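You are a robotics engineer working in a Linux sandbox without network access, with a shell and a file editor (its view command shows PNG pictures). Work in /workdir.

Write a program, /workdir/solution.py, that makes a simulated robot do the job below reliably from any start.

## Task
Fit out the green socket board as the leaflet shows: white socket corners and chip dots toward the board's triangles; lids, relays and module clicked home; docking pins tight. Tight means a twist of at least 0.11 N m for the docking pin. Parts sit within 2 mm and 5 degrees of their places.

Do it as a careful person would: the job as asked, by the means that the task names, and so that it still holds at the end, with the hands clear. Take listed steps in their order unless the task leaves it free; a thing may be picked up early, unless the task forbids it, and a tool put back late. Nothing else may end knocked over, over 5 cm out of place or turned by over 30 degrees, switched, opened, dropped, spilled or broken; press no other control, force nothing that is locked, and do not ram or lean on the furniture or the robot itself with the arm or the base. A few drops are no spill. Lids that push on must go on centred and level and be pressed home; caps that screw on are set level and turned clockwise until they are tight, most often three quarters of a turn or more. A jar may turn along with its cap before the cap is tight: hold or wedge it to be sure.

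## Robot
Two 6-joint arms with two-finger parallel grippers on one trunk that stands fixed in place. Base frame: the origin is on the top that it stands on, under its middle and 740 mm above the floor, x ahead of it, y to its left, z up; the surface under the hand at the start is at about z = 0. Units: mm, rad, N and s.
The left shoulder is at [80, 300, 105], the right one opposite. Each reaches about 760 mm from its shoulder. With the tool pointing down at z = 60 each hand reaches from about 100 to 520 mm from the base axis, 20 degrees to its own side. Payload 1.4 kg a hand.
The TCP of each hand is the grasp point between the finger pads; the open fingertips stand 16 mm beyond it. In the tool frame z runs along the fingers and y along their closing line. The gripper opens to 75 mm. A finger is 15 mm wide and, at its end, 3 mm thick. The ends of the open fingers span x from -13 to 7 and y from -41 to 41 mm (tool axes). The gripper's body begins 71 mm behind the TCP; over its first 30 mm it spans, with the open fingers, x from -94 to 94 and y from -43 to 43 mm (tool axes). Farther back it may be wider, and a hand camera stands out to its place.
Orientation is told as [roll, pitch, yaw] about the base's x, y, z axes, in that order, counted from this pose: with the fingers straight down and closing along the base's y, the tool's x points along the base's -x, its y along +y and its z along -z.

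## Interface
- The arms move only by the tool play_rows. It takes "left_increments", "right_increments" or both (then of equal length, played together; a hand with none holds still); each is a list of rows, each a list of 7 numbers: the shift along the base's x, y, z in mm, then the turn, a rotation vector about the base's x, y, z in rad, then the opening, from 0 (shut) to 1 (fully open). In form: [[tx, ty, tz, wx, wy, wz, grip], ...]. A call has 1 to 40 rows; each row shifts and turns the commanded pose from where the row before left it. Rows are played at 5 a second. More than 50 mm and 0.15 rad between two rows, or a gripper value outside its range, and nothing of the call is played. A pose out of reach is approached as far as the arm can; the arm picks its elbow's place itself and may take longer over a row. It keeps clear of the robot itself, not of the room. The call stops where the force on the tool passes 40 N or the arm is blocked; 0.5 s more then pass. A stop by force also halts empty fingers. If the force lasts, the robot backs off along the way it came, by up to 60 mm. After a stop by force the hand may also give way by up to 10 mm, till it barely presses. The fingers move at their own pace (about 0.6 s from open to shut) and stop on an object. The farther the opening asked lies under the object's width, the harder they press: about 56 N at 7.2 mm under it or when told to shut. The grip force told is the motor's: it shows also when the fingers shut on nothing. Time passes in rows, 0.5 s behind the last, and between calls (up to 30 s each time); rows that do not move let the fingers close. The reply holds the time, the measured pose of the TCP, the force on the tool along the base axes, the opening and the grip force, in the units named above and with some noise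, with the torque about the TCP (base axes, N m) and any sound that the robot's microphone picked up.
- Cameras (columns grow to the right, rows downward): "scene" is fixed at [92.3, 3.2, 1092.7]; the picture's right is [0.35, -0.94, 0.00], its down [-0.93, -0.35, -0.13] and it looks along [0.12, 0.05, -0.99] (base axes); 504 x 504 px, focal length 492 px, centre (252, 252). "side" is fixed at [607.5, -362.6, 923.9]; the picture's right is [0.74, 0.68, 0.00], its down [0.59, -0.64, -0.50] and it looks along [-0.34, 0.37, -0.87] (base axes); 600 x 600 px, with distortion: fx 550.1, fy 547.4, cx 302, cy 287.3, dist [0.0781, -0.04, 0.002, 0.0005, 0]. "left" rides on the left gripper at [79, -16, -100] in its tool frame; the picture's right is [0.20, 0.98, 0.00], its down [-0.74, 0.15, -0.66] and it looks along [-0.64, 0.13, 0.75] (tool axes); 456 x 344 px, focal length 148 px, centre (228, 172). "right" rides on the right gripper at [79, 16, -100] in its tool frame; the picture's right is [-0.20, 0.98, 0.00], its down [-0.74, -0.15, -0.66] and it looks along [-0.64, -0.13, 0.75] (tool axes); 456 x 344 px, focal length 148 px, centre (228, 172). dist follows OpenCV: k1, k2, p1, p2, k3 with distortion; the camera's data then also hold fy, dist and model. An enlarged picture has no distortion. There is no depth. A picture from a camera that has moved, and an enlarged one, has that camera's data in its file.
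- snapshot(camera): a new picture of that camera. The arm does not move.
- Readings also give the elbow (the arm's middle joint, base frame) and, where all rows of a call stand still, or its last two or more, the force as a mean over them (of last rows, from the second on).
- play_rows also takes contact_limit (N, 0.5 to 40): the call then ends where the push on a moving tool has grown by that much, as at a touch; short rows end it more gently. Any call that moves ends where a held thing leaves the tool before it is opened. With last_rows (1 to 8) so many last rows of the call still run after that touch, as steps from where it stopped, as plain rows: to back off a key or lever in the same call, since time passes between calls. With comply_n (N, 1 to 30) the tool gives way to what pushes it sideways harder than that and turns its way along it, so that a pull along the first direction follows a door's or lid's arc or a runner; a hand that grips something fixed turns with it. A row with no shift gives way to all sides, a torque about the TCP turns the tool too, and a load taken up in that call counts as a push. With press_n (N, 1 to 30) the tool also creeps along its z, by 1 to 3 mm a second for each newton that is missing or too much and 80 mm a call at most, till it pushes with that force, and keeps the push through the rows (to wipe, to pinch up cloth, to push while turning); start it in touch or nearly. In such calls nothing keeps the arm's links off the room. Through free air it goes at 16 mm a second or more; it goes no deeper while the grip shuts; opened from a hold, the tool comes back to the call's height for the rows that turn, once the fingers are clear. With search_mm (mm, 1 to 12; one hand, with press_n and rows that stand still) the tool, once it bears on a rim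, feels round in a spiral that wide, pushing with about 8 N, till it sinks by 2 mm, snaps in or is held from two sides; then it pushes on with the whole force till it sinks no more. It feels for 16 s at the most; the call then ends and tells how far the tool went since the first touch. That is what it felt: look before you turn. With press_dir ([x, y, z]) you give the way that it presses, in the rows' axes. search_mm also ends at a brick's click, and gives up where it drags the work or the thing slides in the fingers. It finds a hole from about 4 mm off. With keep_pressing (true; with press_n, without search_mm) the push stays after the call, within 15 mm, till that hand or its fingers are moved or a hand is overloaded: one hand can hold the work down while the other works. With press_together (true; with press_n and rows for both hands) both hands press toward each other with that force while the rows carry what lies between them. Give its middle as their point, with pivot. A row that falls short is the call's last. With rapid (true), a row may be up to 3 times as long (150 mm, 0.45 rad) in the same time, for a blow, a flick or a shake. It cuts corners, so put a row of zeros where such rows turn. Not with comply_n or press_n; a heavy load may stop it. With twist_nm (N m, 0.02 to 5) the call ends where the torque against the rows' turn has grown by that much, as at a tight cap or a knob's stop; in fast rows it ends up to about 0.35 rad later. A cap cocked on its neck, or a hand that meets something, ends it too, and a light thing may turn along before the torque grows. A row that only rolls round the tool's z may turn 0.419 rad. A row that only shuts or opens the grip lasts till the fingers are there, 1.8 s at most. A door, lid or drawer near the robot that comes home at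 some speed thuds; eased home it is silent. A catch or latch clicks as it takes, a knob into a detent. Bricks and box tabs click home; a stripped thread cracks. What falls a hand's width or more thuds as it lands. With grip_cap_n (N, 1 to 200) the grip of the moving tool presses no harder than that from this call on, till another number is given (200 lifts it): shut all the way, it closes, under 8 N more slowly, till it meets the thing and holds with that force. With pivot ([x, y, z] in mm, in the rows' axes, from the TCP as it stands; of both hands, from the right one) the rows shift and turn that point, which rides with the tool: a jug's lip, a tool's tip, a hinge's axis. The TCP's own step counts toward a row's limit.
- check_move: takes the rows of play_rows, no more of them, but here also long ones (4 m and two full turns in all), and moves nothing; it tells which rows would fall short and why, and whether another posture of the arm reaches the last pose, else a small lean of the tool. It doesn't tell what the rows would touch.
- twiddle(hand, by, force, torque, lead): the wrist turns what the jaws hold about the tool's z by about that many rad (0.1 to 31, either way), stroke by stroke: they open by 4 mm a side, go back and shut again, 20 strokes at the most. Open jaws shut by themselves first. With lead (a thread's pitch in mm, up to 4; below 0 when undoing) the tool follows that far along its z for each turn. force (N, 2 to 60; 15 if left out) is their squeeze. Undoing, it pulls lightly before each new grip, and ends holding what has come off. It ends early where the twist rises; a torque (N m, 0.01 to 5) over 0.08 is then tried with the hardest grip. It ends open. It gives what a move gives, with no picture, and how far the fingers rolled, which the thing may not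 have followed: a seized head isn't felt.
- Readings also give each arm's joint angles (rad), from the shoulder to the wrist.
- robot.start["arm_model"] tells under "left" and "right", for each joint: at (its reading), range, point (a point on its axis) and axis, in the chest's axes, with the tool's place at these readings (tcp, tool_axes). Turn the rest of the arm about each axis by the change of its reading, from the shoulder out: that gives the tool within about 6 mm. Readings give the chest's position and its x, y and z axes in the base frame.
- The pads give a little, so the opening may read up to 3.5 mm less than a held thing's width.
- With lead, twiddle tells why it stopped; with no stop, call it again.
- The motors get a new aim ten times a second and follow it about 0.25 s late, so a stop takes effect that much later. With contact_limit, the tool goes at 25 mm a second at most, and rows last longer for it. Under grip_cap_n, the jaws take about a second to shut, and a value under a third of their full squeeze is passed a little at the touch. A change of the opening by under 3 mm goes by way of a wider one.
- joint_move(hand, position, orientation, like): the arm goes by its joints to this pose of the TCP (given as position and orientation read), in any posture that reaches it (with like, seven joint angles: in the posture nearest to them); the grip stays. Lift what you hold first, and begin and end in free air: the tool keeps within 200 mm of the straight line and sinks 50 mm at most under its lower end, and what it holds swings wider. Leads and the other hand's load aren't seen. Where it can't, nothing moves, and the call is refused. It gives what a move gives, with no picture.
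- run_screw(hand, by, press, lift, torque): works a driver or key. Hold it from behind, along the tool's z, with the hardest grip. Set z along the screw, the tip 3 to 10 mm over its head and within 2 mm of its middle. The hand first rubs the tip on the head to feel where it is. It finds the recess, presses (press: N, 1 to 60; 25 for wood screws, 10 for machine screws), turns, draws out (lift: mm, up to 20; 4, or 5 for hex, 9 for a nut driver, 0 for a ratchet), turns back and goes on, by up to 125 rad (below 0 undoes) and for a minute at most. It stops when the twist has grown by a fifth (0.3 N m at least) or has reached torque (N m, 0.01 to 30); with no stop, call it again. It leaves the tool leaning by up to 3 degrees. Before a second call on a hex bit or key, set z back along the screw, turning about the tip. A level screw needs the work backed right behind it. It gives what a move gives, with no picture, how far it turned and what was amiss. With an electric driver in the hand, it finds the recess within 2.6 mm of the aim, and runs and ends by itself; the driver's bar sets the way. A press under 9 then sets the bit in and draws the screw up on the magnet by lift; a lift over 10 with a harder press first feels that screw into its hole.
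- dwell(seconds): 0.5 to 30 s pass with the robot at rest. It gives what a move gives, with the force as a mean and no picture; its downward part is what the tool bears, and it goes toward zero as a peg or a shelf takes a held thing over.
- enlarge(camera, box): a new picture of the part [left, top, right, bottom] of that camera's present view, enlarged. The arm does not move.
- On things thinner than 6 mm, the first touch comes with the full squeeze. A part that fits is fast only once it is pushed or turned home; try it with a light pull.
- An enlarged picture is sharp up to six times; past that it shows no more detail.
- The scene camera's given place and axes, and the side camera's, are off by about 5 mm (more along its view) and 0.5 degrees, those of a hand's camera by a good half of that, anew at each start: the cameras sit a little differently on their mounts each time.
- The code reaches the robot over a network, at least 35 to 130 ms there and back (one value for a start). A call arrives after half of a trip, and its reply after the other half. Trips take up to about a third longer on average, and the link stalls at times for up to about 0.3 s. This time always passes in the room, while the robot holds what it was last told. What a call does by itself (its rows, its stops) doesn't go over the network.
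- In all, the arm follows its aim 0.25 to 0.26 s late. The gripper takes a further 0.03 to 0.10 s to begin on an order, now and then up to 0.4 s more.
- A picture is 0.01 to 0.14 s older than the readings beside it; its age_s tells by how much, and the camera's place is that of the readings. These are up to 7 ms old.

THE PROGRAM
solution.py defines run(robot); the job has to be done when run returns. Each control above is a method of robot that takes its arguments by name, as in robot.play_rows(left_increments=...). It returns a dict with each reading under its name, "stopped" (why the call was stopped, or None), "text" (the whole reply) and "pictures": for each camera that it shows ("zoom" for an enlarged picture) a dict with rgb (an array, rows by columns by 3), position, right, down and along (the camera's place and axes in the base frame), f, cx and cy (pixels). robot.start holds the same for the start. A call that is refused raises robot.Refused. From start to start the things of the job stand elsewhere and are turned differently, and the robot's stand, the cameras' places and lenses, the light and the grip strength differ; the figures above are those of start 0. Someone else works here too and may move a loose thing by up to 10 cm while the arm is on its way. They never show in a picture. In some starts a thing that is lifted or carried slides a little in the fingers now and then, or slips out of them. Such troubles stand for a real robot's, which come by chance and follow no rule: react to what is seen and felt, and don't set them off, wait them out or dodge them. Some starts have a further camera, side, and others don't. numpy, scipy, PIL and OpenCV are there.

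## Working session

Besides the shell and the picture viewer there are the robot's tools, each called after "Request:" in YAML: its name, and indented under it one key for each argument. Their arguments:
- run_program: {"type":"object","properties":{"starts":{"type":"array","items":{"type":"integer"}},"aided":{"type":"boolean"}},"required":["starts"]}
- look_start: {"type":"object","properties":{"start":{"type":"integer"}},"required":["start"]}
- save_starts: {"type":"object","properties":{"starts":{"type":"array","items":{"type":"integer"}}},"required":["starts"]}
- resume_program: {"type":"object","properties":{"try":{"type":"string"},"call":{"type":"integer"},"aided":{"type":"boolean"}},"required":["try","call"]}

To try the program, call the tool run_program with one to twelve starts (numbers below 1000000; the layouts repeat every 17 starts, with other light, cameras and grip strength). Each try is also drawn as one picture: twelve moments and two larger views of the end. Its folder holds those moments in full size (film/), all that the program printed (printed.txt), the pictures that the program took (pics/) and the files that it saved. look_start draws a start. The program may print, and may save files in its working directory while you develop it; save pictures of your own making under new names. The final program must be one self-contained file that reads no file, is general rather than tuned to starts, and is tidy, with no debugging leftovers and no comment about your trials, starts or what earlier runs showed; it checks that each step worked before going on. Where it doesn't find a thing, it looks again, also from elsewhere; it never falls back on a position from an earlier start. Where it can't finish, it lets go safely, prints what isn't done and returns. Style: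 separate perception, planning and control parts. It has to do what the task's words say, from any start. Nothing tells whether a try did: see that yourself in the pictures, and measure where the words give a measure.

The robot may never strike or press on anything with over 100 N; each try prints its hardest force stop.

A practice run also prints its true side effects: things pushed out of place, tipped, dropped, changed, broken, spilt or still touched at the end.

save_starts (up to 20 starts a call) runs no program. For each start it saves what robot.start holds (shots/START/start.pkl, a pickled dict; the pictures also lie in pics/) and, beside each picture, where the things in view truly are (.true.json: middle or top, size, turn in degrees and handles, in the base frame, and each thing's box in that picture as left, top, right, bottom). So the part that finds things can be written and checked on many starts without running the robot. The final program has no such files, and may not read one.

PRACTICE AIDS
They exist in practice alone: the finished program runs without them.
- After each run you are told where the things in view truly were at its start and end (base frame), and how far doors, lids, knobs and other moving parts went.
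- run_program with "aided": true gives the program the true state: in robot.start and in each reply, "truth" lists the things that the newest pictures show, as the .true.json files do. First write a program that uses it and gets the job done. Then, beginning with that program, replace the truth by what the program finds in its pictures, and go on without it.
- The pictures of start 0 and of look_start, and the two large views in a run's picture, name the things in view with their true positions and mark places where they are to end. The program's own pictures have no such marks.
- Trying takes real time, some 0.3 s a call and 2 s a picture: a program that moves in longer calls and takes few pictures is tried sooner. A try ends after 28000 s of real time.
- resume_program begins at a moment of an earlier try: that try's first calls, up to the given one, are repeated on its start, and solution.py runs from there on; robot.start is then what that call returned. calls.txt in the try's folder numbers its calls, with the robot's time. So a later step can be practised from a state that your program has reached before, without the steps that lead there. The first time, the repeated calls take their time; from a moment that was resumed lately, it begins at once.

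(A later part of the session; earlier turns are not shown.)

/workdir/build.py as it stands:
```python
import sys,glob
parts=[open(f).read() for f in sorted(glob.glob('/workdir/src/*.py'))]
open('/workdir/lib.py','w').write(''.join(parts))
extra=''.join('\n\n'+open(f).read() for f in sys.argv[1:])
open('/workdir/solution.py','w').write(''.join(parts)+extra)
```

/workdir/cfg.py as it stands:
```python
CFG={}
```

```bash
cd /workdir && cat src/64_grasps.py src/66_planner.py src/80_job.py
```

```text
# ======================================================================
# Planning: ways to hold a part, and to reach it where it lies or goes
# ======================================================================

FINGER_OUTLINE = np.array([(-6, TIP), (6, TIP), (7, -19), (-40, -19), (-20, 2)], float)
HANDOVER_GAP, BACK_OFF = 4.0, 38.0


@dataclass(eq=False)
class Grasp:
    tool: np.ndarray    # the tool's pose in the part's frame
    width: float
    cost: float = 0.0

    def lowest(self, up):
        """How far down the fingers reach, along a direction in the part's frame."""
        return (transform(self.tool, np.insert(FINGER_OUTLINE, 1, 0, axis=1)) @ up).min()


def grip_cost(kind, faces, tool):
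    """The cost of a grasp by how much of the faces its pads cover, and how centrally; None if too little."""
    x, y, z = transform(inverse(tool), kind.points).T
    if ((np.abs(y) > faces.size[faces.axis] / 2 + 1) & (z < TIP + 2) & (x < 8) & (x > z - TIP - 8)).any():
        return None
    shares = [[0] if axis == faces.axis else np.arange(-4, 5) / 9 for axis in range(3)]
    spots = np.array(list(itertools.product(*shares))) * faces.size + faces.centre
    x, _, z = transform(inverse(tool), spots).T
    covered = (z < TIP) & (z > -10) & (x < 6) & (x > np.maximum(-12, z - TIP - 5))
    if covered.sum() < 3:
        return None
    depth = np.ptp(z[covered]) + faces.size[2 if faces.axis < 2 else 0] / 9
    if depth < min(5.5, faces.size[2] - 1.5):
        return None
    return 8 / depth + 0.12 * np.linalg.norm(spots[covered, :2].mean(0))


@lru_cache(maxsize=None)
def grasps_of(kind, up=UP):
    """Grasps, best first, of a part that rests with this axis of its own up."""
    grasps, rise = [], np.array(up, float)
    floor = kind.floor if up == UP else 1.5 - kind.resting(up)[2, 3]
    shifts = list(itertools.product((0, -4, 4), (0, 4, 8))) if kind.turns == 2 or kind is PIN else [(0, 0)]
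    for faces, flip, lean in itertools.product(kind.faces, (1, -1), np.arange(-48, 49, 8) * DEG):
        if up[faces.axis]:
            continue
        closing = np.eye(3)[faces.axis]
        approach = rotation(closing * lean) @ -rise
        axes = np.column_stack([np.cross(flip * closing, approach), flip * closing, approach])
        reach = min(10.0, np.abs(approach) @ faces.size / 2 + 5)
        for offset, shallower in shifts:
            aim = faces.centre + axes[:, 0] * (offset + (0 if kind is PIN and up == UP else 2))
            grasp = Grasp(pose(aim + approach * (reach - TIP), axes), faces.size[faces.axis])
            grasp.tool = backed(grasp.tool, max(0, floor - grasp.lowest(rise)) / math.cos(lean) + shallower)
            cost = grip_cost(kind, faces, grasp.tool)
            if cost is not None:
                grasp.cost = cost + faces.cost + 3 * lean * lean + 0.5 * abs(lean) + 0.03 * abs(offset)
                grasps.append(grasp)
    return sorted(grasps, key=lambda grasp: grasp.cost)


def alike(kind, place):
    """The poses that the part cannot be told from, with the same axis up."""
    poses = [place @ turn(EZ, 2 * math.pi * k / kind.turns) for k in range(kind.turns)]
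    return [other for other in poses if other[2, :3] @ place[2, :3] > 0.99]


def nearest_alike(kind, place, near):
    """The same part's pose, turned to look alike, that is nearest to another pose."""
    return min((place @ turn(EZ, 2 * math.pi * k / kind.turns) for k in range(kind.turns)), key=lambda other: gap(other, near)[1])


def variants(kind, grasp):
    """The same grasp on the part turned to look alike."""
    return [replace(grasp, tool=turn(EZ, 2 * math.pi * k / kind.turns) @ grasp.tool)
            for k in range(0, kind.turns, 6 if kind is PIN else 1)]


def resembles(kind, grasp, other):
    return any((gap(variant.tool, other.tool) < np.array([3, 6 * DEG])).all() for variant in variants(kind, grasp))


def steepness(kind, grasp, mount):
    """How steeply the camera looks down on a part that is held upright: 1 from straight above."""
    return unit(transform(grasp.tool, mount[:3, 3]) - kind.middle)[2]


def banked(tool, width, bank):
    """A tool that closes level, tipped sideways and raised so far that its lower finger keeps its height."""
    pivot = transform(tool, PAD)
    return pose(pivot + EZ * (width / 2 + 9) * abs(math.sin(bank))) @ turn(unit(tool[:3, 0] * [1, 1, 0]), bank) @ pose(-pivot) @ tool


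def hands_room(side, grasp, other_side, other):
    """The least room between two hands on one part, while either opens and draws back from it."""
    if grasp.tool[:3, 2] @ other.tool[:3, 2] > math.cos(55 * DEG):
        return -1.0
    room = 3.0
    for (side_a, a), (side_b, b) in itertools.permutations([(side, grasp), (other_side, other)]):
        still, moving = hand_at(side_a, a.width), hand_at(side_b, b.width + 2 * HANDOVER_GAP)
        for distance in (0, 12, BACK_OFF):
            relative = inverse(a.tool) @ backed(b.tool, distance)
            room = min(room, still.clutter.room(transform(relative, moving.points), moving.margins + 1, 3),
                       moving.clutter.room(transform(inverse(relative), still.points), still.margins + 1, 3))
            if room < 0:
                return room
    return room


# ======================================================================
# Planning: how a part gets to its seat
# ======================================================================

PICK_LIFT, HOVER = 8.0, 6.0
STAGING_COST, HANDOVER_COST = 6.0, 8.0
GUARDED = 180.0     # the robot may keep a hand out of places this near to its column or to an arm's foot
OTHER = {"left": "right", "right": "left"}


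@dataclass
class Access:
    """How a hand comes to a part's place and leaves it."""
    side: str
    grasp: Grasp
    place: np.ndarray   # the part's pose there
    tool: np.ndarray    # the tool's pose there,
    lifted: np.ndarray  # straight above it,
    clear: np.ndarray   # and where the fingertips are well over the part
    opening: float
    cost: float
    mounts: bool = False

    def moved(self, motion):
        return replace(self, **{name: motion @ getattr(self, name) for name in ("place", "tool", "lifted", "clear")})


@dataclass
class Handover:
    place: np.ndarray   # the part's pose in the air
    grasp: Grasp        # the taking hand's grasp
    cost: float


@dataclass(frozen=True)
class Ease:
    """How far a plan may depart from the most careful way."""
    slack: float = 0.0      # comes off all clearances
    strangers: bool = True  # whether it heeds the things that are only guessed at
    banks: tuple = (0,)     # by which the hand may tip sideways to take the part


def cheapest(options):
    return min(filter(None, options), key=lambda option: option.cost, default=None)


def dearer(option, extra):
    return option and replace(option, cost=option.cost + extra)


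class Planner:
    """Ways for one part to one seat: straight there, from hand to hand, or by a free spot on the table.

    `allows` tells whether the robot lets its hands go to some poses.
    """

    def __init__(self, bench, models, allows, part, seat, ease=Ease()):
        self.models, self.allows, self.part, self.kind = models, allows, part, part.kind
        self.slack, self.banks = ease.slack, ease.banks
        bodies = [(solid, frame, grow - ease.slack) for solid, frame, grow in bench.bodies([part], ease.strangers)]
        self.clutter = Clutter(bodies)
        self.clutters = {OTHER[side]: Clutter(bodies + arm_bodies(model, model.actual.solve(rest_pose(model)), 75))
                         for side, model in models.items()}     # with the other arm at rest
        self.goal = shifted(bench.board @ seat.place, EZ * self.kind.drop)
        for method in ("mounting", "handover", "finishers"):
            setattr(self, method, lru_cache(maxsize=None)(getattr(self, method)))

    def _access(self, side, grasp, place, lift, bank):
        model, tool = self.models[side], banked(place @ grasp.tool, grasp.width, bank)
        margin = model.actual.margin(tool)
        if margin < Mover.JOINT_MARGIN + (0 if self.slack else 0.04):
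            return None
        if not Mover(model, self.clutter, max(grasp.width - 2 * self.slack, 0), tips_on_table=True).fits(tool):
            return None
        lifted = shifted(tool, EZ * lift)
        height = transform(place, self.kind.points)[:, 2].max() + 16 - grasp.lowest(place[2, :3]) - place[2, 3]
        inward = unit(np.append(model.base - tool[:2, 3], 0))
        inward -= tool[:3, 1] * (inward @ tool[:3, 1])
        for gap_cost, finger_gap in ((0, 6.5), (0.6, 4.0), (2.0, 2.2)):
            mover = Mover(model, self.clutters[side], grasp.width + 2 * finger_gap, tips_on_table=True)
            room = mover.room(model.actual.solve(tool), 3.0)
            if room < 0 or not mover.fits(lifted):
                continue
            for way in (EZ, -tool[:3, 2], EZ + inward * 0.7):
                clear = shifted(lifted, way / way[2] * max(height - lift, 12))
                if mover.fits(clear) and mover.fits(between(lifted, clear, 0.5)) and self.allows({side: [clear, lifted, tool]}):
                    cost = gap_cost + (3 - room) / 4 + max(0, 0.25 - margin) * 3 + 15 * bank * bank
                    return Access(side, grasp, place, tool, lifted, clear, grasp.width + 2 * finger_gap, cost)
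        return None

    def access(self, side, grasp, place, lift=PICK_LIFT, bank=0.0):
        """The cheapest access to any of the poses that look like this one, starting by `lift` mm straight up; or None."""
        best = None
        for other in sorted(alike(self.kind, place), key=lambda other: -self.models[side].actual.margin(other @ grasp.tool)):
            best = cheapest([best, self._access(side, grasp, other, lift, bank)])
            if best is not None and best.cost < 0.8:
                break
        return best

    def mounting(self, side, grasp):
        """The access to the seat with a grasp, or None."""
        if grasp.tool[2, 2] > -math.cos((6 if self.kind is PIN else 52) * DEG + 0.04 * self.slack):
            return None
        found = self.access(side, grasp, self.goal, self.kind.plug + HOVER - self.kind.drop)
        shallow = max(0, 0.55 - steepness(self.kind, grasp, self.models[side].mount))
        return found and replace(found, mounts=True, cost=found.cost + 30 * shallow * shallow + 2 * shallow)

    def _cheapest(self, side, up, find, count, least=0.0):
        """The cheapest few of what `find` gives, at a cost of `least` or more, for the grasps with this axis up."""
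        found = []
        for grasp in grasps_of(self.kind, up):
            if len(found) >= count and grasp.cost + least > found[count - 1][0].cost:
                break
            option = dearer(find(side, grasp), grasp.cost)
            if option is not None:
                found = sorted(found + [(option, grasp)], key=lambda pair: pair[0].cost)
        return found[:count]

    def finishers(self, side, up):
        """The best grasps, on the part with this axis up, from which it needs no setting down again; with their costs."""
        found = self._cheapest(side, up, self.mounting, 60) if up == UP else self._cheapest(side, up, self.finishing, 4, HANDOVER_COST + 1)
        return [(option.cost, grasp) for option, grasp in found]

    def finishing(self, side, grasp):
        mounting = self.mounting(side, grasp)
        return mounting if mounting is not None and mounting.cost < 4 else cheapest([mounting, self.handover(side, grasp)])

    def onward(self, side, grasp):
        """What a hand should do with the part that it holds: an Access to the seat or to a free spot, a Handover, or None."""
        mounting = self.mounting(side, grasp)
        if mounting is not None:
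            return mounting
        return (self.staging(side, grasp, upright=True) or self.handover(side, grasp, ask=True)
                or self.staging(side, grasp, upright=False))

    @cached_property
    def on_seat(self):
        """Whether the part stands in its seat or on the seat's rim."""
        place = nearest_alike(self.kind, self.part.pose, self.goal)
        return (gap(place, self.goal) < np.array([self.kind.plug + 8, 20 * DEG])).all()

    def taking(self, side, grasp):
        """The access to the part where it lies, or None. On its seat it is taken the way it was brought."""
        if self.on_seat:
            mounting = self.mounting(side, grasp)
            return mounting and mounting.moved(nearest_alike(self.kind, self.part.pose, self.goal) @ inverse(self.goal))
        return next(filter(None, (self.access(side, grasp, self.part.pose, bank=bank) for bank in self.banks)), None)

    def _shuns(self, failed, side, grasp):
        """Whether such a grasp is among the picks that have failed, or that hand has failed too often."""
        grasps = [access.grasp for access in failed if access.side == side]
        return len(grasps) > 2 or any(resembles(self.kind, other, grasp) for other in grasps)

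    def straight(self, failed=()):
        """The best pick from which the same hand can mount the part, or None."""
        def both(side, grasp):
            mounting = None if self._shuns(failed, side, grasp) else self.mounting(side, grasp)
            return mounting and dearer(self.taking(side, grasp), mounting.cost)

        return cheapest(option for side in self.models for option, _ in self._cheapest(side, self.part.up, both, 1))

    def pick(self, failed=(), may_stage=True):
        """The best pick from which the part can get to its seat in any way, or None."""
        best = self.straight(failed)
        if self.on_seat or (best is not None and best.cost < STAGING_COST + 4):
            return best
        options = [dearer(self.taking(side, grasp), grasp.cost) for side in self.models
                   for grasp in grasps_of(self.kind, self.part.up) if not self._shuns(failed, side, grasp)]
        options = sorted(filter(None, options), key=lambda option: option.cost)
        steep = [option for option in options if UP in self._attitudes(option.grasp)]
        for way, tried, least in ((partial(self.staging, upright=True), steep[:6 * may_stage], STAGING_COST + 4),
                                  (self.handover, options[:60], HANDOVER_COST + 4),
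                                  (partial(self.staging, upright=False), options[:12 * may_stage], STAGING_COST + HANDOVER_COST + 8)):
            for option in tried:
                if best is not None and best.cost < option.cost + least:
                    break
                onward = way(option.side, option.grasp)
                best = cheapest([best, onward and dearer(option, onward.cost)])
        return best

    @cached_property
    def _spots(self):
        """Free spots on the table, those between the arms first."""
        body = [(0, 0)] + [model.base for model in self.models.values()]
        grid = np.array([spot for spot in itertools.product(range(135, 480, 15), range(-390, 391, 15))
                         if all(math.dist(spot, point) > GUARDED + 20 for point in body)], float)
        ring = circle(2 * self.kind.radius + 14, count=12)
        rooms = np.array([self.clutter.room(at_height(np.vstack([ring, ring / 2, [0, 0]]) + spot, 4), 0, 22) for spot in grid])
        order = np.argsort(np.linalg.norm(grid - [225, 0], axis=1) - 5 * rooms)
        spots = []
        for spot in grid[order][rooms[order] > 0]:
            if all(np.linalg.norm(spot - other) > 28 for other in spots):
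                spots.append(spot)
        return spots[:40]

    def _attitudes(self, grasp):
        """The part's axes that can point up when it is set down from this grasp, the upright one first."""
        sides = [tuple(sign * x for x in up) for up in self.kind.sides for sign in (1, -1)]
        return [up for up in [UP] * (self.kind is not MODULE) + sides + [DOWN]
                if grasp.tool[:3, 2] @ up < -0.6 and grasp.lowest(up) + self.kind.resting(up)[2, 3] > self.kind.floor * (self.kind is CHIP) - 1.0]

    def _settings(self, side, grasp, rest):
        """Accesses to free spots, over which the part has this pose, each with its spot's rank."""
        for rank, spot in enumerate(self._spots):
            for yaw in np.arange(0, 2 * math.pi / len(alike(self.kind, rest)) - 1e-3, 30 * DEG):
                down = self.access(side, grasp, flat_pose(*spot, 0, yaw) @ rest)
                if down is not None:
                    yield rank, down

    def anywhere(self, side, grasp):
        """The access to any free spot, or None. A part that cannot be set down flat is let go just over the table."""
        hanging = pose(EZ * max(TIP + 1, transform(inverse(grasp.tool), self.kind.points)[:, 2].max()), TOOL_DOWN) @ inverse(grasp.tool)
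        rests = [self.kind.resting(up) for up in self._attitudes(grasp)] + [hanging]
        return next((down for rest in rests for _, down in self._settings(side, grasp, rest)), None)

    def staging(self, side, grasp, upright):
        """The access to a spot where the part can rest, upright or not, and be taken anew for its seat; or None."""
        for up in [up for up in self._attitudes(grasp) if (up == UP) == upright]:
            takings = sorted(((cost, taker, taking) for taker in self.models for cost, taking in self.finishers(taker, up)[:4]),
                             key=lambda option: option[0])
            best = None
            for rank, down in self._settings(side, grasp, self.kind.resting(up)) if takings else ():
                if best is not None and best.cost < STAGING_COST + takings[0][0] + 1.0 + 0.2 * rank:
                    break
                for cost, taker, taking in takings:
                    cost += STAGING_COST + 0.1 * rank
                    again = (best is None or cost + down.cost < best.cost) and self.access(taker, taking, down.place)
                    best = cheapest([best, again and dearer(down, cost + again.cost)])
            if best is not None:
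                return best
        return None

    def handover(self, side, grasp, ask=False):
        """A handover to a grasp with which the other hand can mount the part, or None. The robot is asked only if told."""
        options = [(cost + (3 - room) * 0.6, variant) for cost, taking in self.finishers(OTHER[side], UP)
                   for variant in variants(self.kind, taking)
                   for room in [hands_room(side, grasp, OTHER[side], variant)] if room >= -self.slack / 2]
        for cost, taking in sorted(options, key=lambda option: option[0])[:6]:
            place = self._meeting({side: grasp, OTHER[side]: taking}, ask)
            if place is not None:
                return Handover(place, taking, cost + HANDOVER_COST)
        return None

    def _meeting(self, grasps, ask):
        """A pose in the air between the arms at which both can hold the part, or None."""
        left, right = grasps["left"].tool[:3], grasps["right"].tool[:3]
        across = unit(right[:, 2] - left[:, 2])
        down = left[:, 2] + right[:, 2] + 0.05 * (left[:, 0] + right[:, 0]) + 0.01 * left[:, 0]
        down = unit(down - across * (down @ across))
        level = np.array([np.cross(across, -down), across, -down])
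        options = []
        for x, swing, lean, bank in itertools.product((220, 280), (0, -30, 30, -60, 60), (0, 25, 50), (0, -25, 25)):
            axes = rotation(EZ * swing * DEG) @ rotation(-EY * lean * DEG) @ rotation(EX * bank * DEG) @ level
            place = pose(np.array([x, 0, 135]) - axes @ self.kind.middle, axes)
            margin = 0.45
            for side, grasp in grasps.items():
                margin = min(margin, self.models[side].actual.margin(place @ grasp.tool)) if margin > 0.15 else margin
            if margin > 0.15:
                options.append((abs(swing) / 200 + lean / 200 + abs(bank) / 100 - 3 * margin, place))
        for _, place in sorted(options, key=lambda option: option[0])[:8]:
            tools = {side: [backed(place @ grasp.tool, BACK_OFF), place @ grasp.tool] for side, grasp in grasps.items()}
            if all(Mover(self.models[side], self.clutter, grasps[side].width + 2 * HANDOVER_GAP).fits(tool, 10)
                   for side in tools for tool in tools[side]) and (not ask or self.allows(tools)):
                return place
        return None


# ======================================================================
# The job
# ======================================================================

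class Impasse(Setback):
    """As things lie, there is no way to go on with a step."""


@dataclass
class Step:
    """One step of the leaflet, and how it has gone so far."""
    seats: list
    tries: int = 14
    failed: list = field(default_factory=list)  # picks that came to nothing
    staged: bool = False                        # whether a part has been set down to be taken anew

    @property
    def ready(self):
        return [seat for seat in self.seats if seat.ready]

    @property
    def kind(self):
        return self.seats[0].kind


class Job:
    """Works through the leaflet. After any setback it frees the hands, looks again and plans anew."""

    ROUNDS = 3
    EASES = Ease(), Ease(1.5), Ease(1.5, False), Ease(1.5, False, (16 * DEG, -16 * DEG, 24 * DEG, -24 * DEG))

    def __init__(self, robot):
        self.bench = Bench()
        self.hands = Hands(Link(robot), self.bench)
        self.survey, self.handling, self.mounting = Survey(self.hands), Handling(self.hands), Mounting(self.hands)
        self.leaflet = leaflet_steps()

    @property
    def seats(self):
        return [seat for seats in self.leaflet for seat in seats]

    def planner(self, part, seat, ease=Ease()):
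        return Planner(self.bench, self.hands.models, self.hands.allows, part, seat, ease)

    def choose(self, step):
        """A loose part, a seat for it, and the pick that starts it on its way there."""
        planners = {pair: self.planner(*pair) for pair in itertools.product(self.bench.loose(step.kind), step.ready)}
        pairs = [pair for pair in planners if planners[pair].on_seat] or planners
        costs = {pair: getattr(planners[pair].straight(step.failed), "cost", 20.0) for pair in pairs}

        def total(pair):
            return costs[pair] * 1.01 + sum(cost for other, cost in costs.items() if not set(other) & set(pair))

        for may_stage, ease in itertools.product([False] * step.staged + [True], self.EASES):
            for part, seat in sorted(costs, key=total):
                access = self.planner(part, seat, ease).pick(step.failed, may_stage)
                if access is not None:
                    return part, seat, access
        if not step.failed:
            raise Impasse(f"no hand can get the {step.kind.name} to its seat")
        step.failed.clear()
        return self.choose(step)

    def advance(self, step):
        """Bring a part to one of the step's seats, or to a spot from which it can get there."""
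        for _ in range(3):
            part, seat, access = self.choose(step)
            step.failed.append(access)
            arm = self.handling.pick(part, access)
            if arm is not None and access.mounts:
                self.mounting.mount(arm, seat, access, on_seat=True)
            elif arm is not None:
                self.carry(arm, seat, step)
            step.failed.pop()
            if arm is not None:
                return

    def carry(self, arm, seat, step):
        while arm.part is not None:
            ways = (self.planner(arm.part, seat, ease).onward(arm.side, arm.grasp) for ease in (Ease(0.8), Ease(2.0, False)))
            way = next(filter(None, ways), None)
            if way is None:
                raise Setback(f"the {seat.kind.name} cannot get to its seat as it is held")
            if isinstance(way, Handover):
                arm = self.handling.hand_over(arm, way)
            elif way.mounts:
                self.mounting.mount(arm, seat, way)
            else:
                self.handling.set_down(arm, way)
                step.staged = True

    def free_hands(self):
        """Set down what the hands hold, and lift them clear of the table."""
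        for arm in self.hands.arms.values():
            if arm.part is None:
                arm.set_opening(max(arm.opening, arm.width + 4.5), may_stop=True)
            if arm.pose[2, 3] < 75:
                arm.nudge(EZ * min(75 - arm.pose[2, 3], 45), 8, may_stop=True)
        for arm in self.hands.arms.values():
            if arm.part is not None:
                self.hands.park(self.hands.other(arm))
                access = self.planner(arm.part, Seat("", arm.part.kind, np.eye(4)), Ease(1.0)).anywhere(arm.side, arm.grasp)
                if access is None:
                    raise Setback(f"there is no place to set the {arm.part.kind.name} down")
                self.handling.set_down(arm, access)

    def attempt(self, step):
        step.tries -= 1
        self.free_hands()
        self.survey.refresh()
        if all(seat.part is None for seat in step.ready):
            self.survey.find(step.kind)
            if not self.bench.loose(step.kind):
                step.tries = 0
                raise Setback(f"no {step.kind.name} is to be found")
            try:
                self.advance(step)
            except Impasse:
                step.tries -= 4
                self.survey.reconsider(step.kind)
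                raise
        for seat in step.ready:
            if seat.part is not None:
                Screwing(self.mounting, seat).run()

    def work(self):
        """Always take up the first step that can go on; then see that all that was mounted is still there."""
        steps = [Step(seats) for seats in self.leaflet]
        while step := next((step for step in steps if step.ready and step.tries > 0), None):
            try:
                self.attempt(step)
            except Setback as setback:
                print(f"Setback: {setback}.")
        self.free_hands()
        filled = [seat for seat in self.seats if seat.finished]
        self.survey.inspect([seat for seat in filled if all(other.under is not seat for other in filled)])

    def prepare(self):
        self.survey.find_board()
        for arm in self.hands.arms.values():
            Calibration(self.hands, arm).run()
        self.survey.first_look()

    def run(self):
        try:
            self.prepare()
            for _ in range(self.ROUNDS):
                if not all(seat.finished for seat in self.seats):
                    self.work()
        except Setback as setback:
            print(f"Gave up: {setback}.")
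        undone = [seat.name for seat in self.seats if not seat.finished]
        print("Not done: " + ", ".join(undone) + "." if undone else "The board is fitted out.")


def run(robot):
    Job(robot).run()
```

```bash
cd /workdir && python3 build.py exp/dbg.py && cat exp/dbg.py | head -120
```

```text
# ---- dev trace (appended by build.py) ----
import time,os,sys,pickle,traceback,functools
from PIL import Image
_T=open('trace.txt','w',buffering=1); NC=[0]; T0=time.time(); DEPTH=[0]; JOB=[None]
def tr(*a): _T.write(f'{NC[0]:4d} '+' '*DEPTH[0]+' '.join(map(str,a))+'\n')
def f1(x,n=1): return '['+' '.join(f'{v:.{n}f}' for v in np.ravel(x))+']'
def dd(a,b): s,r=difference(a,b); return f1(s,1)+f1(r/DEG,1)
_print=print
def print(*a): tr('PRINT',*a); _print(NC[0],*a)
class Cap(Exception): pass
_call=Link.call; LOOK=[None,[]]
def flush():
    if LOOK[0] is not None and LOOK[1]:
        view,cam,n=LOOK[0]; im=cv2.resize(view.rgb,None,fx=1.5,fy=1.5,interpolation=cv2.INTER_CUBIC)
        for k,(tag,shape,place,scr) in enumerate(LOOK[1]):
            o=Outline(view,cam,shape,place,scr)
            for u in np.round((o.pixels+.5)*1.5-.5).astype(int): im[max(0,u[1]):u[1]+2,max(0,u[0]):u[0]+1]=[(255,0,255),(255,255,0),(0,255,255)][k%3]
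        Image.fromarray(im).save(f'o{n:04d}_{LOOK[1][0][0]}.jpg',quality=82)
    LOOK[0]=None; LOOK[1]=[]
def call(self,control,**a):
    NC[0]+=1
    if NC[0]>CFG.get('cap',2300): tr('CAP'); raise Cap()
    r=_call(self,control,**a)
    if control=='play_rows':
        x={k:v for k,v in r.items() if not k.startswith(('left_','right_','chest','stops so','stopped in')) and 'joints allow' not in k and k not in('t','stopped','text','pictures','truth')}
        if r['stopped'] or x: tr('  !!',r['stopped'] or '',x or '')
    return r
Link.call=call
_look=Arm.look
def look(self,*a):
    flush(); v,c=_look(self,*a); LOOK[0]=(v,c,NC[0]); return v,c
Arm.look=look
def _fit(name,shape,scr,guess):
    f=globals()[name]
    @functools.wraps(f)
    def g(*a,**k):
        r=f(*a,**k)
        if r is not None and LOOK[0] is not None and sys._getframe(1).f_code.co_name not in('fit_resting','fit_held','fit_board','find_slab','recognise'):
            LOOK[1].append((name[-5:].strip('_'),shape(a),r.pose,scr(a))); tr(f'  {name} {r.support:.2f} len {r.length:.0f}',dd(guess(a),r.pose) if guess else nearest_axis(r.pose[2,:3]))
        return r
    globals()[name]=g
_fit('fit_resting',lambda a:a[0].shape,lambda a:a[4],lambda a:a[1])
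_fit('recognise',lambda a:a[0].shape,lambda a:a[4],None)
_fit('fit_held',lambda a:a[0].shape,lambda a:a[5],lambda a:a[2]@a[1])
_fit('fit_seated',lambda a:a[0].shape,lambda a:a[4],lambda a:a[1])
_fit('fit_board',lambda a:BOARD_SHAPE,lambda a:a[3],lambda a:a[0])
_fit('search_shape',lambda a:a[0],lambda a:a[6] if len(a)>6 else [],lambda a:a[1])
def show(x):
    if isinstance(x,Access): return f'Acc({x.side} w{x.grasp.width} gap{(x.opening-x.grasp.width)/2:.0f} lean{math.degrees(math.acos(min(1,-x.tool[2,2]))):.0f} at{f1(x.place[:3,3],0)} c{x.cost:.1f}{" mounts"*x.mounts})'
    if isinstance(x,Handover): return f'Handover(w{x.grasp.width} c{x.cost:.1f})'
    if isinstance(x,Part): return f'{x.kind.name}{f1(x.middle,0)}{"" if x.up==UP else x.up}'
    if isinstance(x,(Seat,Kind)): return x.name
    if isinstance(x,Arm): return x.side
    if isinstance(x,Step): return f'{x.seats[0].kind.name} tries {x.tries} failed {len(x.failed)}'
    if isinstance(x,(list,tuple)): return '('+', '.join(map(show,x))+')'
    if isinstance(x,np.ndarray): return f1(x[:3,3] if x.shape==(4,4) else x) if x.size<=16 else f'{len(x)} pts'
    if isinstance(x,float): return f'{x:.2f}'
    return str(x) if isinstance(x,(bool,int,str,type(None),np.bool_)) else ''
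def watch(cls,*names,after=None,quiet=False):
    for name in names:
        def make(f,name):
            def g(self,*a,**k):
                t=time.process_time()
                if not quiet: tr(name,*map(show,a)); DEPTH[0]+=1
                try: r=f(self,*a,**k)
                except Setback as e: tr('SETBACK',e); raise
                finally: DEPTH[0]-=not quiet
                t=time.process_time()-t
                if quiet or after or (r is not None and show(r)) or t>8: tr('=',name,show(r),after(self,a,r) if after else '',f'cpu {t:.0f}s' if t>3 else '')
                return r
            return g
        setattr(cls,name,make(getattr(cls,name),name))
def force(arm): return f'F{f1(arm.reading("contact_force"),0)} w{arm.width}'
watch(Job,'choose','attempt'); watch(Handling,'pick','set_down','hand_over'); watch(Mounting,'mount','_insert'); watch(Survey,'_look_at')
watch(Mounting,'_measure',quiet=True,after=lambda s,a,r:'OFF '+dd(r,a[0].held_pose)+' '+force(a[0]))
watch(Mounting,'_click_home','_slide_home','_comes_free',quiet=True,after=lambda s,a,r:f're {a[0].range_error:.1f} '+force(a[0]))
watch(Arm,'press',quiet=True,after=lambda s,a,r:force(s))
_lg=Arm.let_go
def let_go(self,o):
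    f=sys._getframe(1)
    if f.f_code.co_name=='mount':
        M=f.f_locals['self']; h=self.hold; g=M._measure(self,f.f_locals['place']); s_,r=difference(g,self.held_pose); al=unit(self.sight*[1,1,0])
        tr(f'SEATED {self.part.kind.name} along {s_@al:.1f} across {s_@np.cross(EZ,al):.1f} h {s_[2]:.1f} re {self.range_error:.1f} sz {self.sight[2]:.2f}',f1(r/DEG),force(self)); self.hold=h
    return _lg(self,o)
Arm.let_go=let_go
_al=Hands.allows
def allows(self,tools):
    n=NC[0]; r=_al(self,tools)
    if not r and NC[0]>n: tr('refused',{s:f1(p[-1][:3,3],0) for s,p in tools.items()})
    return r
Hands.allows=allows
watch(Arm,'take',quiet=True,after=lambda s,a,r:force(s))
watch(Screwing,'_approach'); watch(Survey,'reconsider'); watch(Mounting,'_stays'); watch(Screwing,'stroke',quiet=True,after=lambda s,a,r:f'tq {a[0].reading("wrist_torque")[2]} '+force(a[0])); watch(Screwing,'_sight',quiet=True)
_det=Mover._detours
def det(self,*a): tr('DETOURS'); return _det(self,*a)
Mover._detours=det
def drawmap(t,bench,name):
    im=(np.exp(t.logarithms)).clip(0,255).astype(np.uint8).copy(); im[~t.seen]=im[~t.seen]//3+np.array([50,0,50],np.uint8)
    for bodies,c in ((bench.bodies(strangers=False),(255,255,0)),(bench.strangers,(255,0,255))):
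        for solid,f,g in bodies:
            P=transform(f,solid.corners); P=P[P[:,2]<P[:,2].min()+1] if c[1]==0 else P
            cv2.polylines(im,[cv2.convexHull(np.round(t.cells(P)[:,::-1]).astype(np.int32))],True,c,1)
    Image.fromarray(im[::-1,::-1]).save(name,quality=85)
_discover=discover
def discover(finders,bench):
    n=len(bench.parts); r=_discover(finders,bench)
    if len(bench.parts)>n: tr('found',*map(show,bench.parts[n:]),'| missing',[k.name for k in KINDS if bench.missing(k)>0],'spare',len(r))
    elif any(bench.missing(k)>0 for k in KINDS): tr('missing',[k.name for k in KINDS if bench.missing(k)>0])
    for k,F in enumerate(finders): drawmap(F.table,bench,f'm{NC[0]:04d}_{k}.jpg')
    return r
_still=PartFinder.still_there
def still(self,p):
    r=_still(self,p)
    if not r: tr('GONE',show(p))
    return r
PartFinder.still_there=still
watch(PartFinder,'has_left',quiet=True,after=lambda s,a,r:show(a[0])+' %.2f %.2f'%(s.paint(a[0].kind)[s.table.cover([(a[0].kind.core,a[0].pose,0.)])].mean(),s.fit(a[0].kind,a[0].pose,s.screens(a[0].middle,[a[0]])).support))
_hp=has_paint
def has_paint(*a):
    r=_hp(*a)
```

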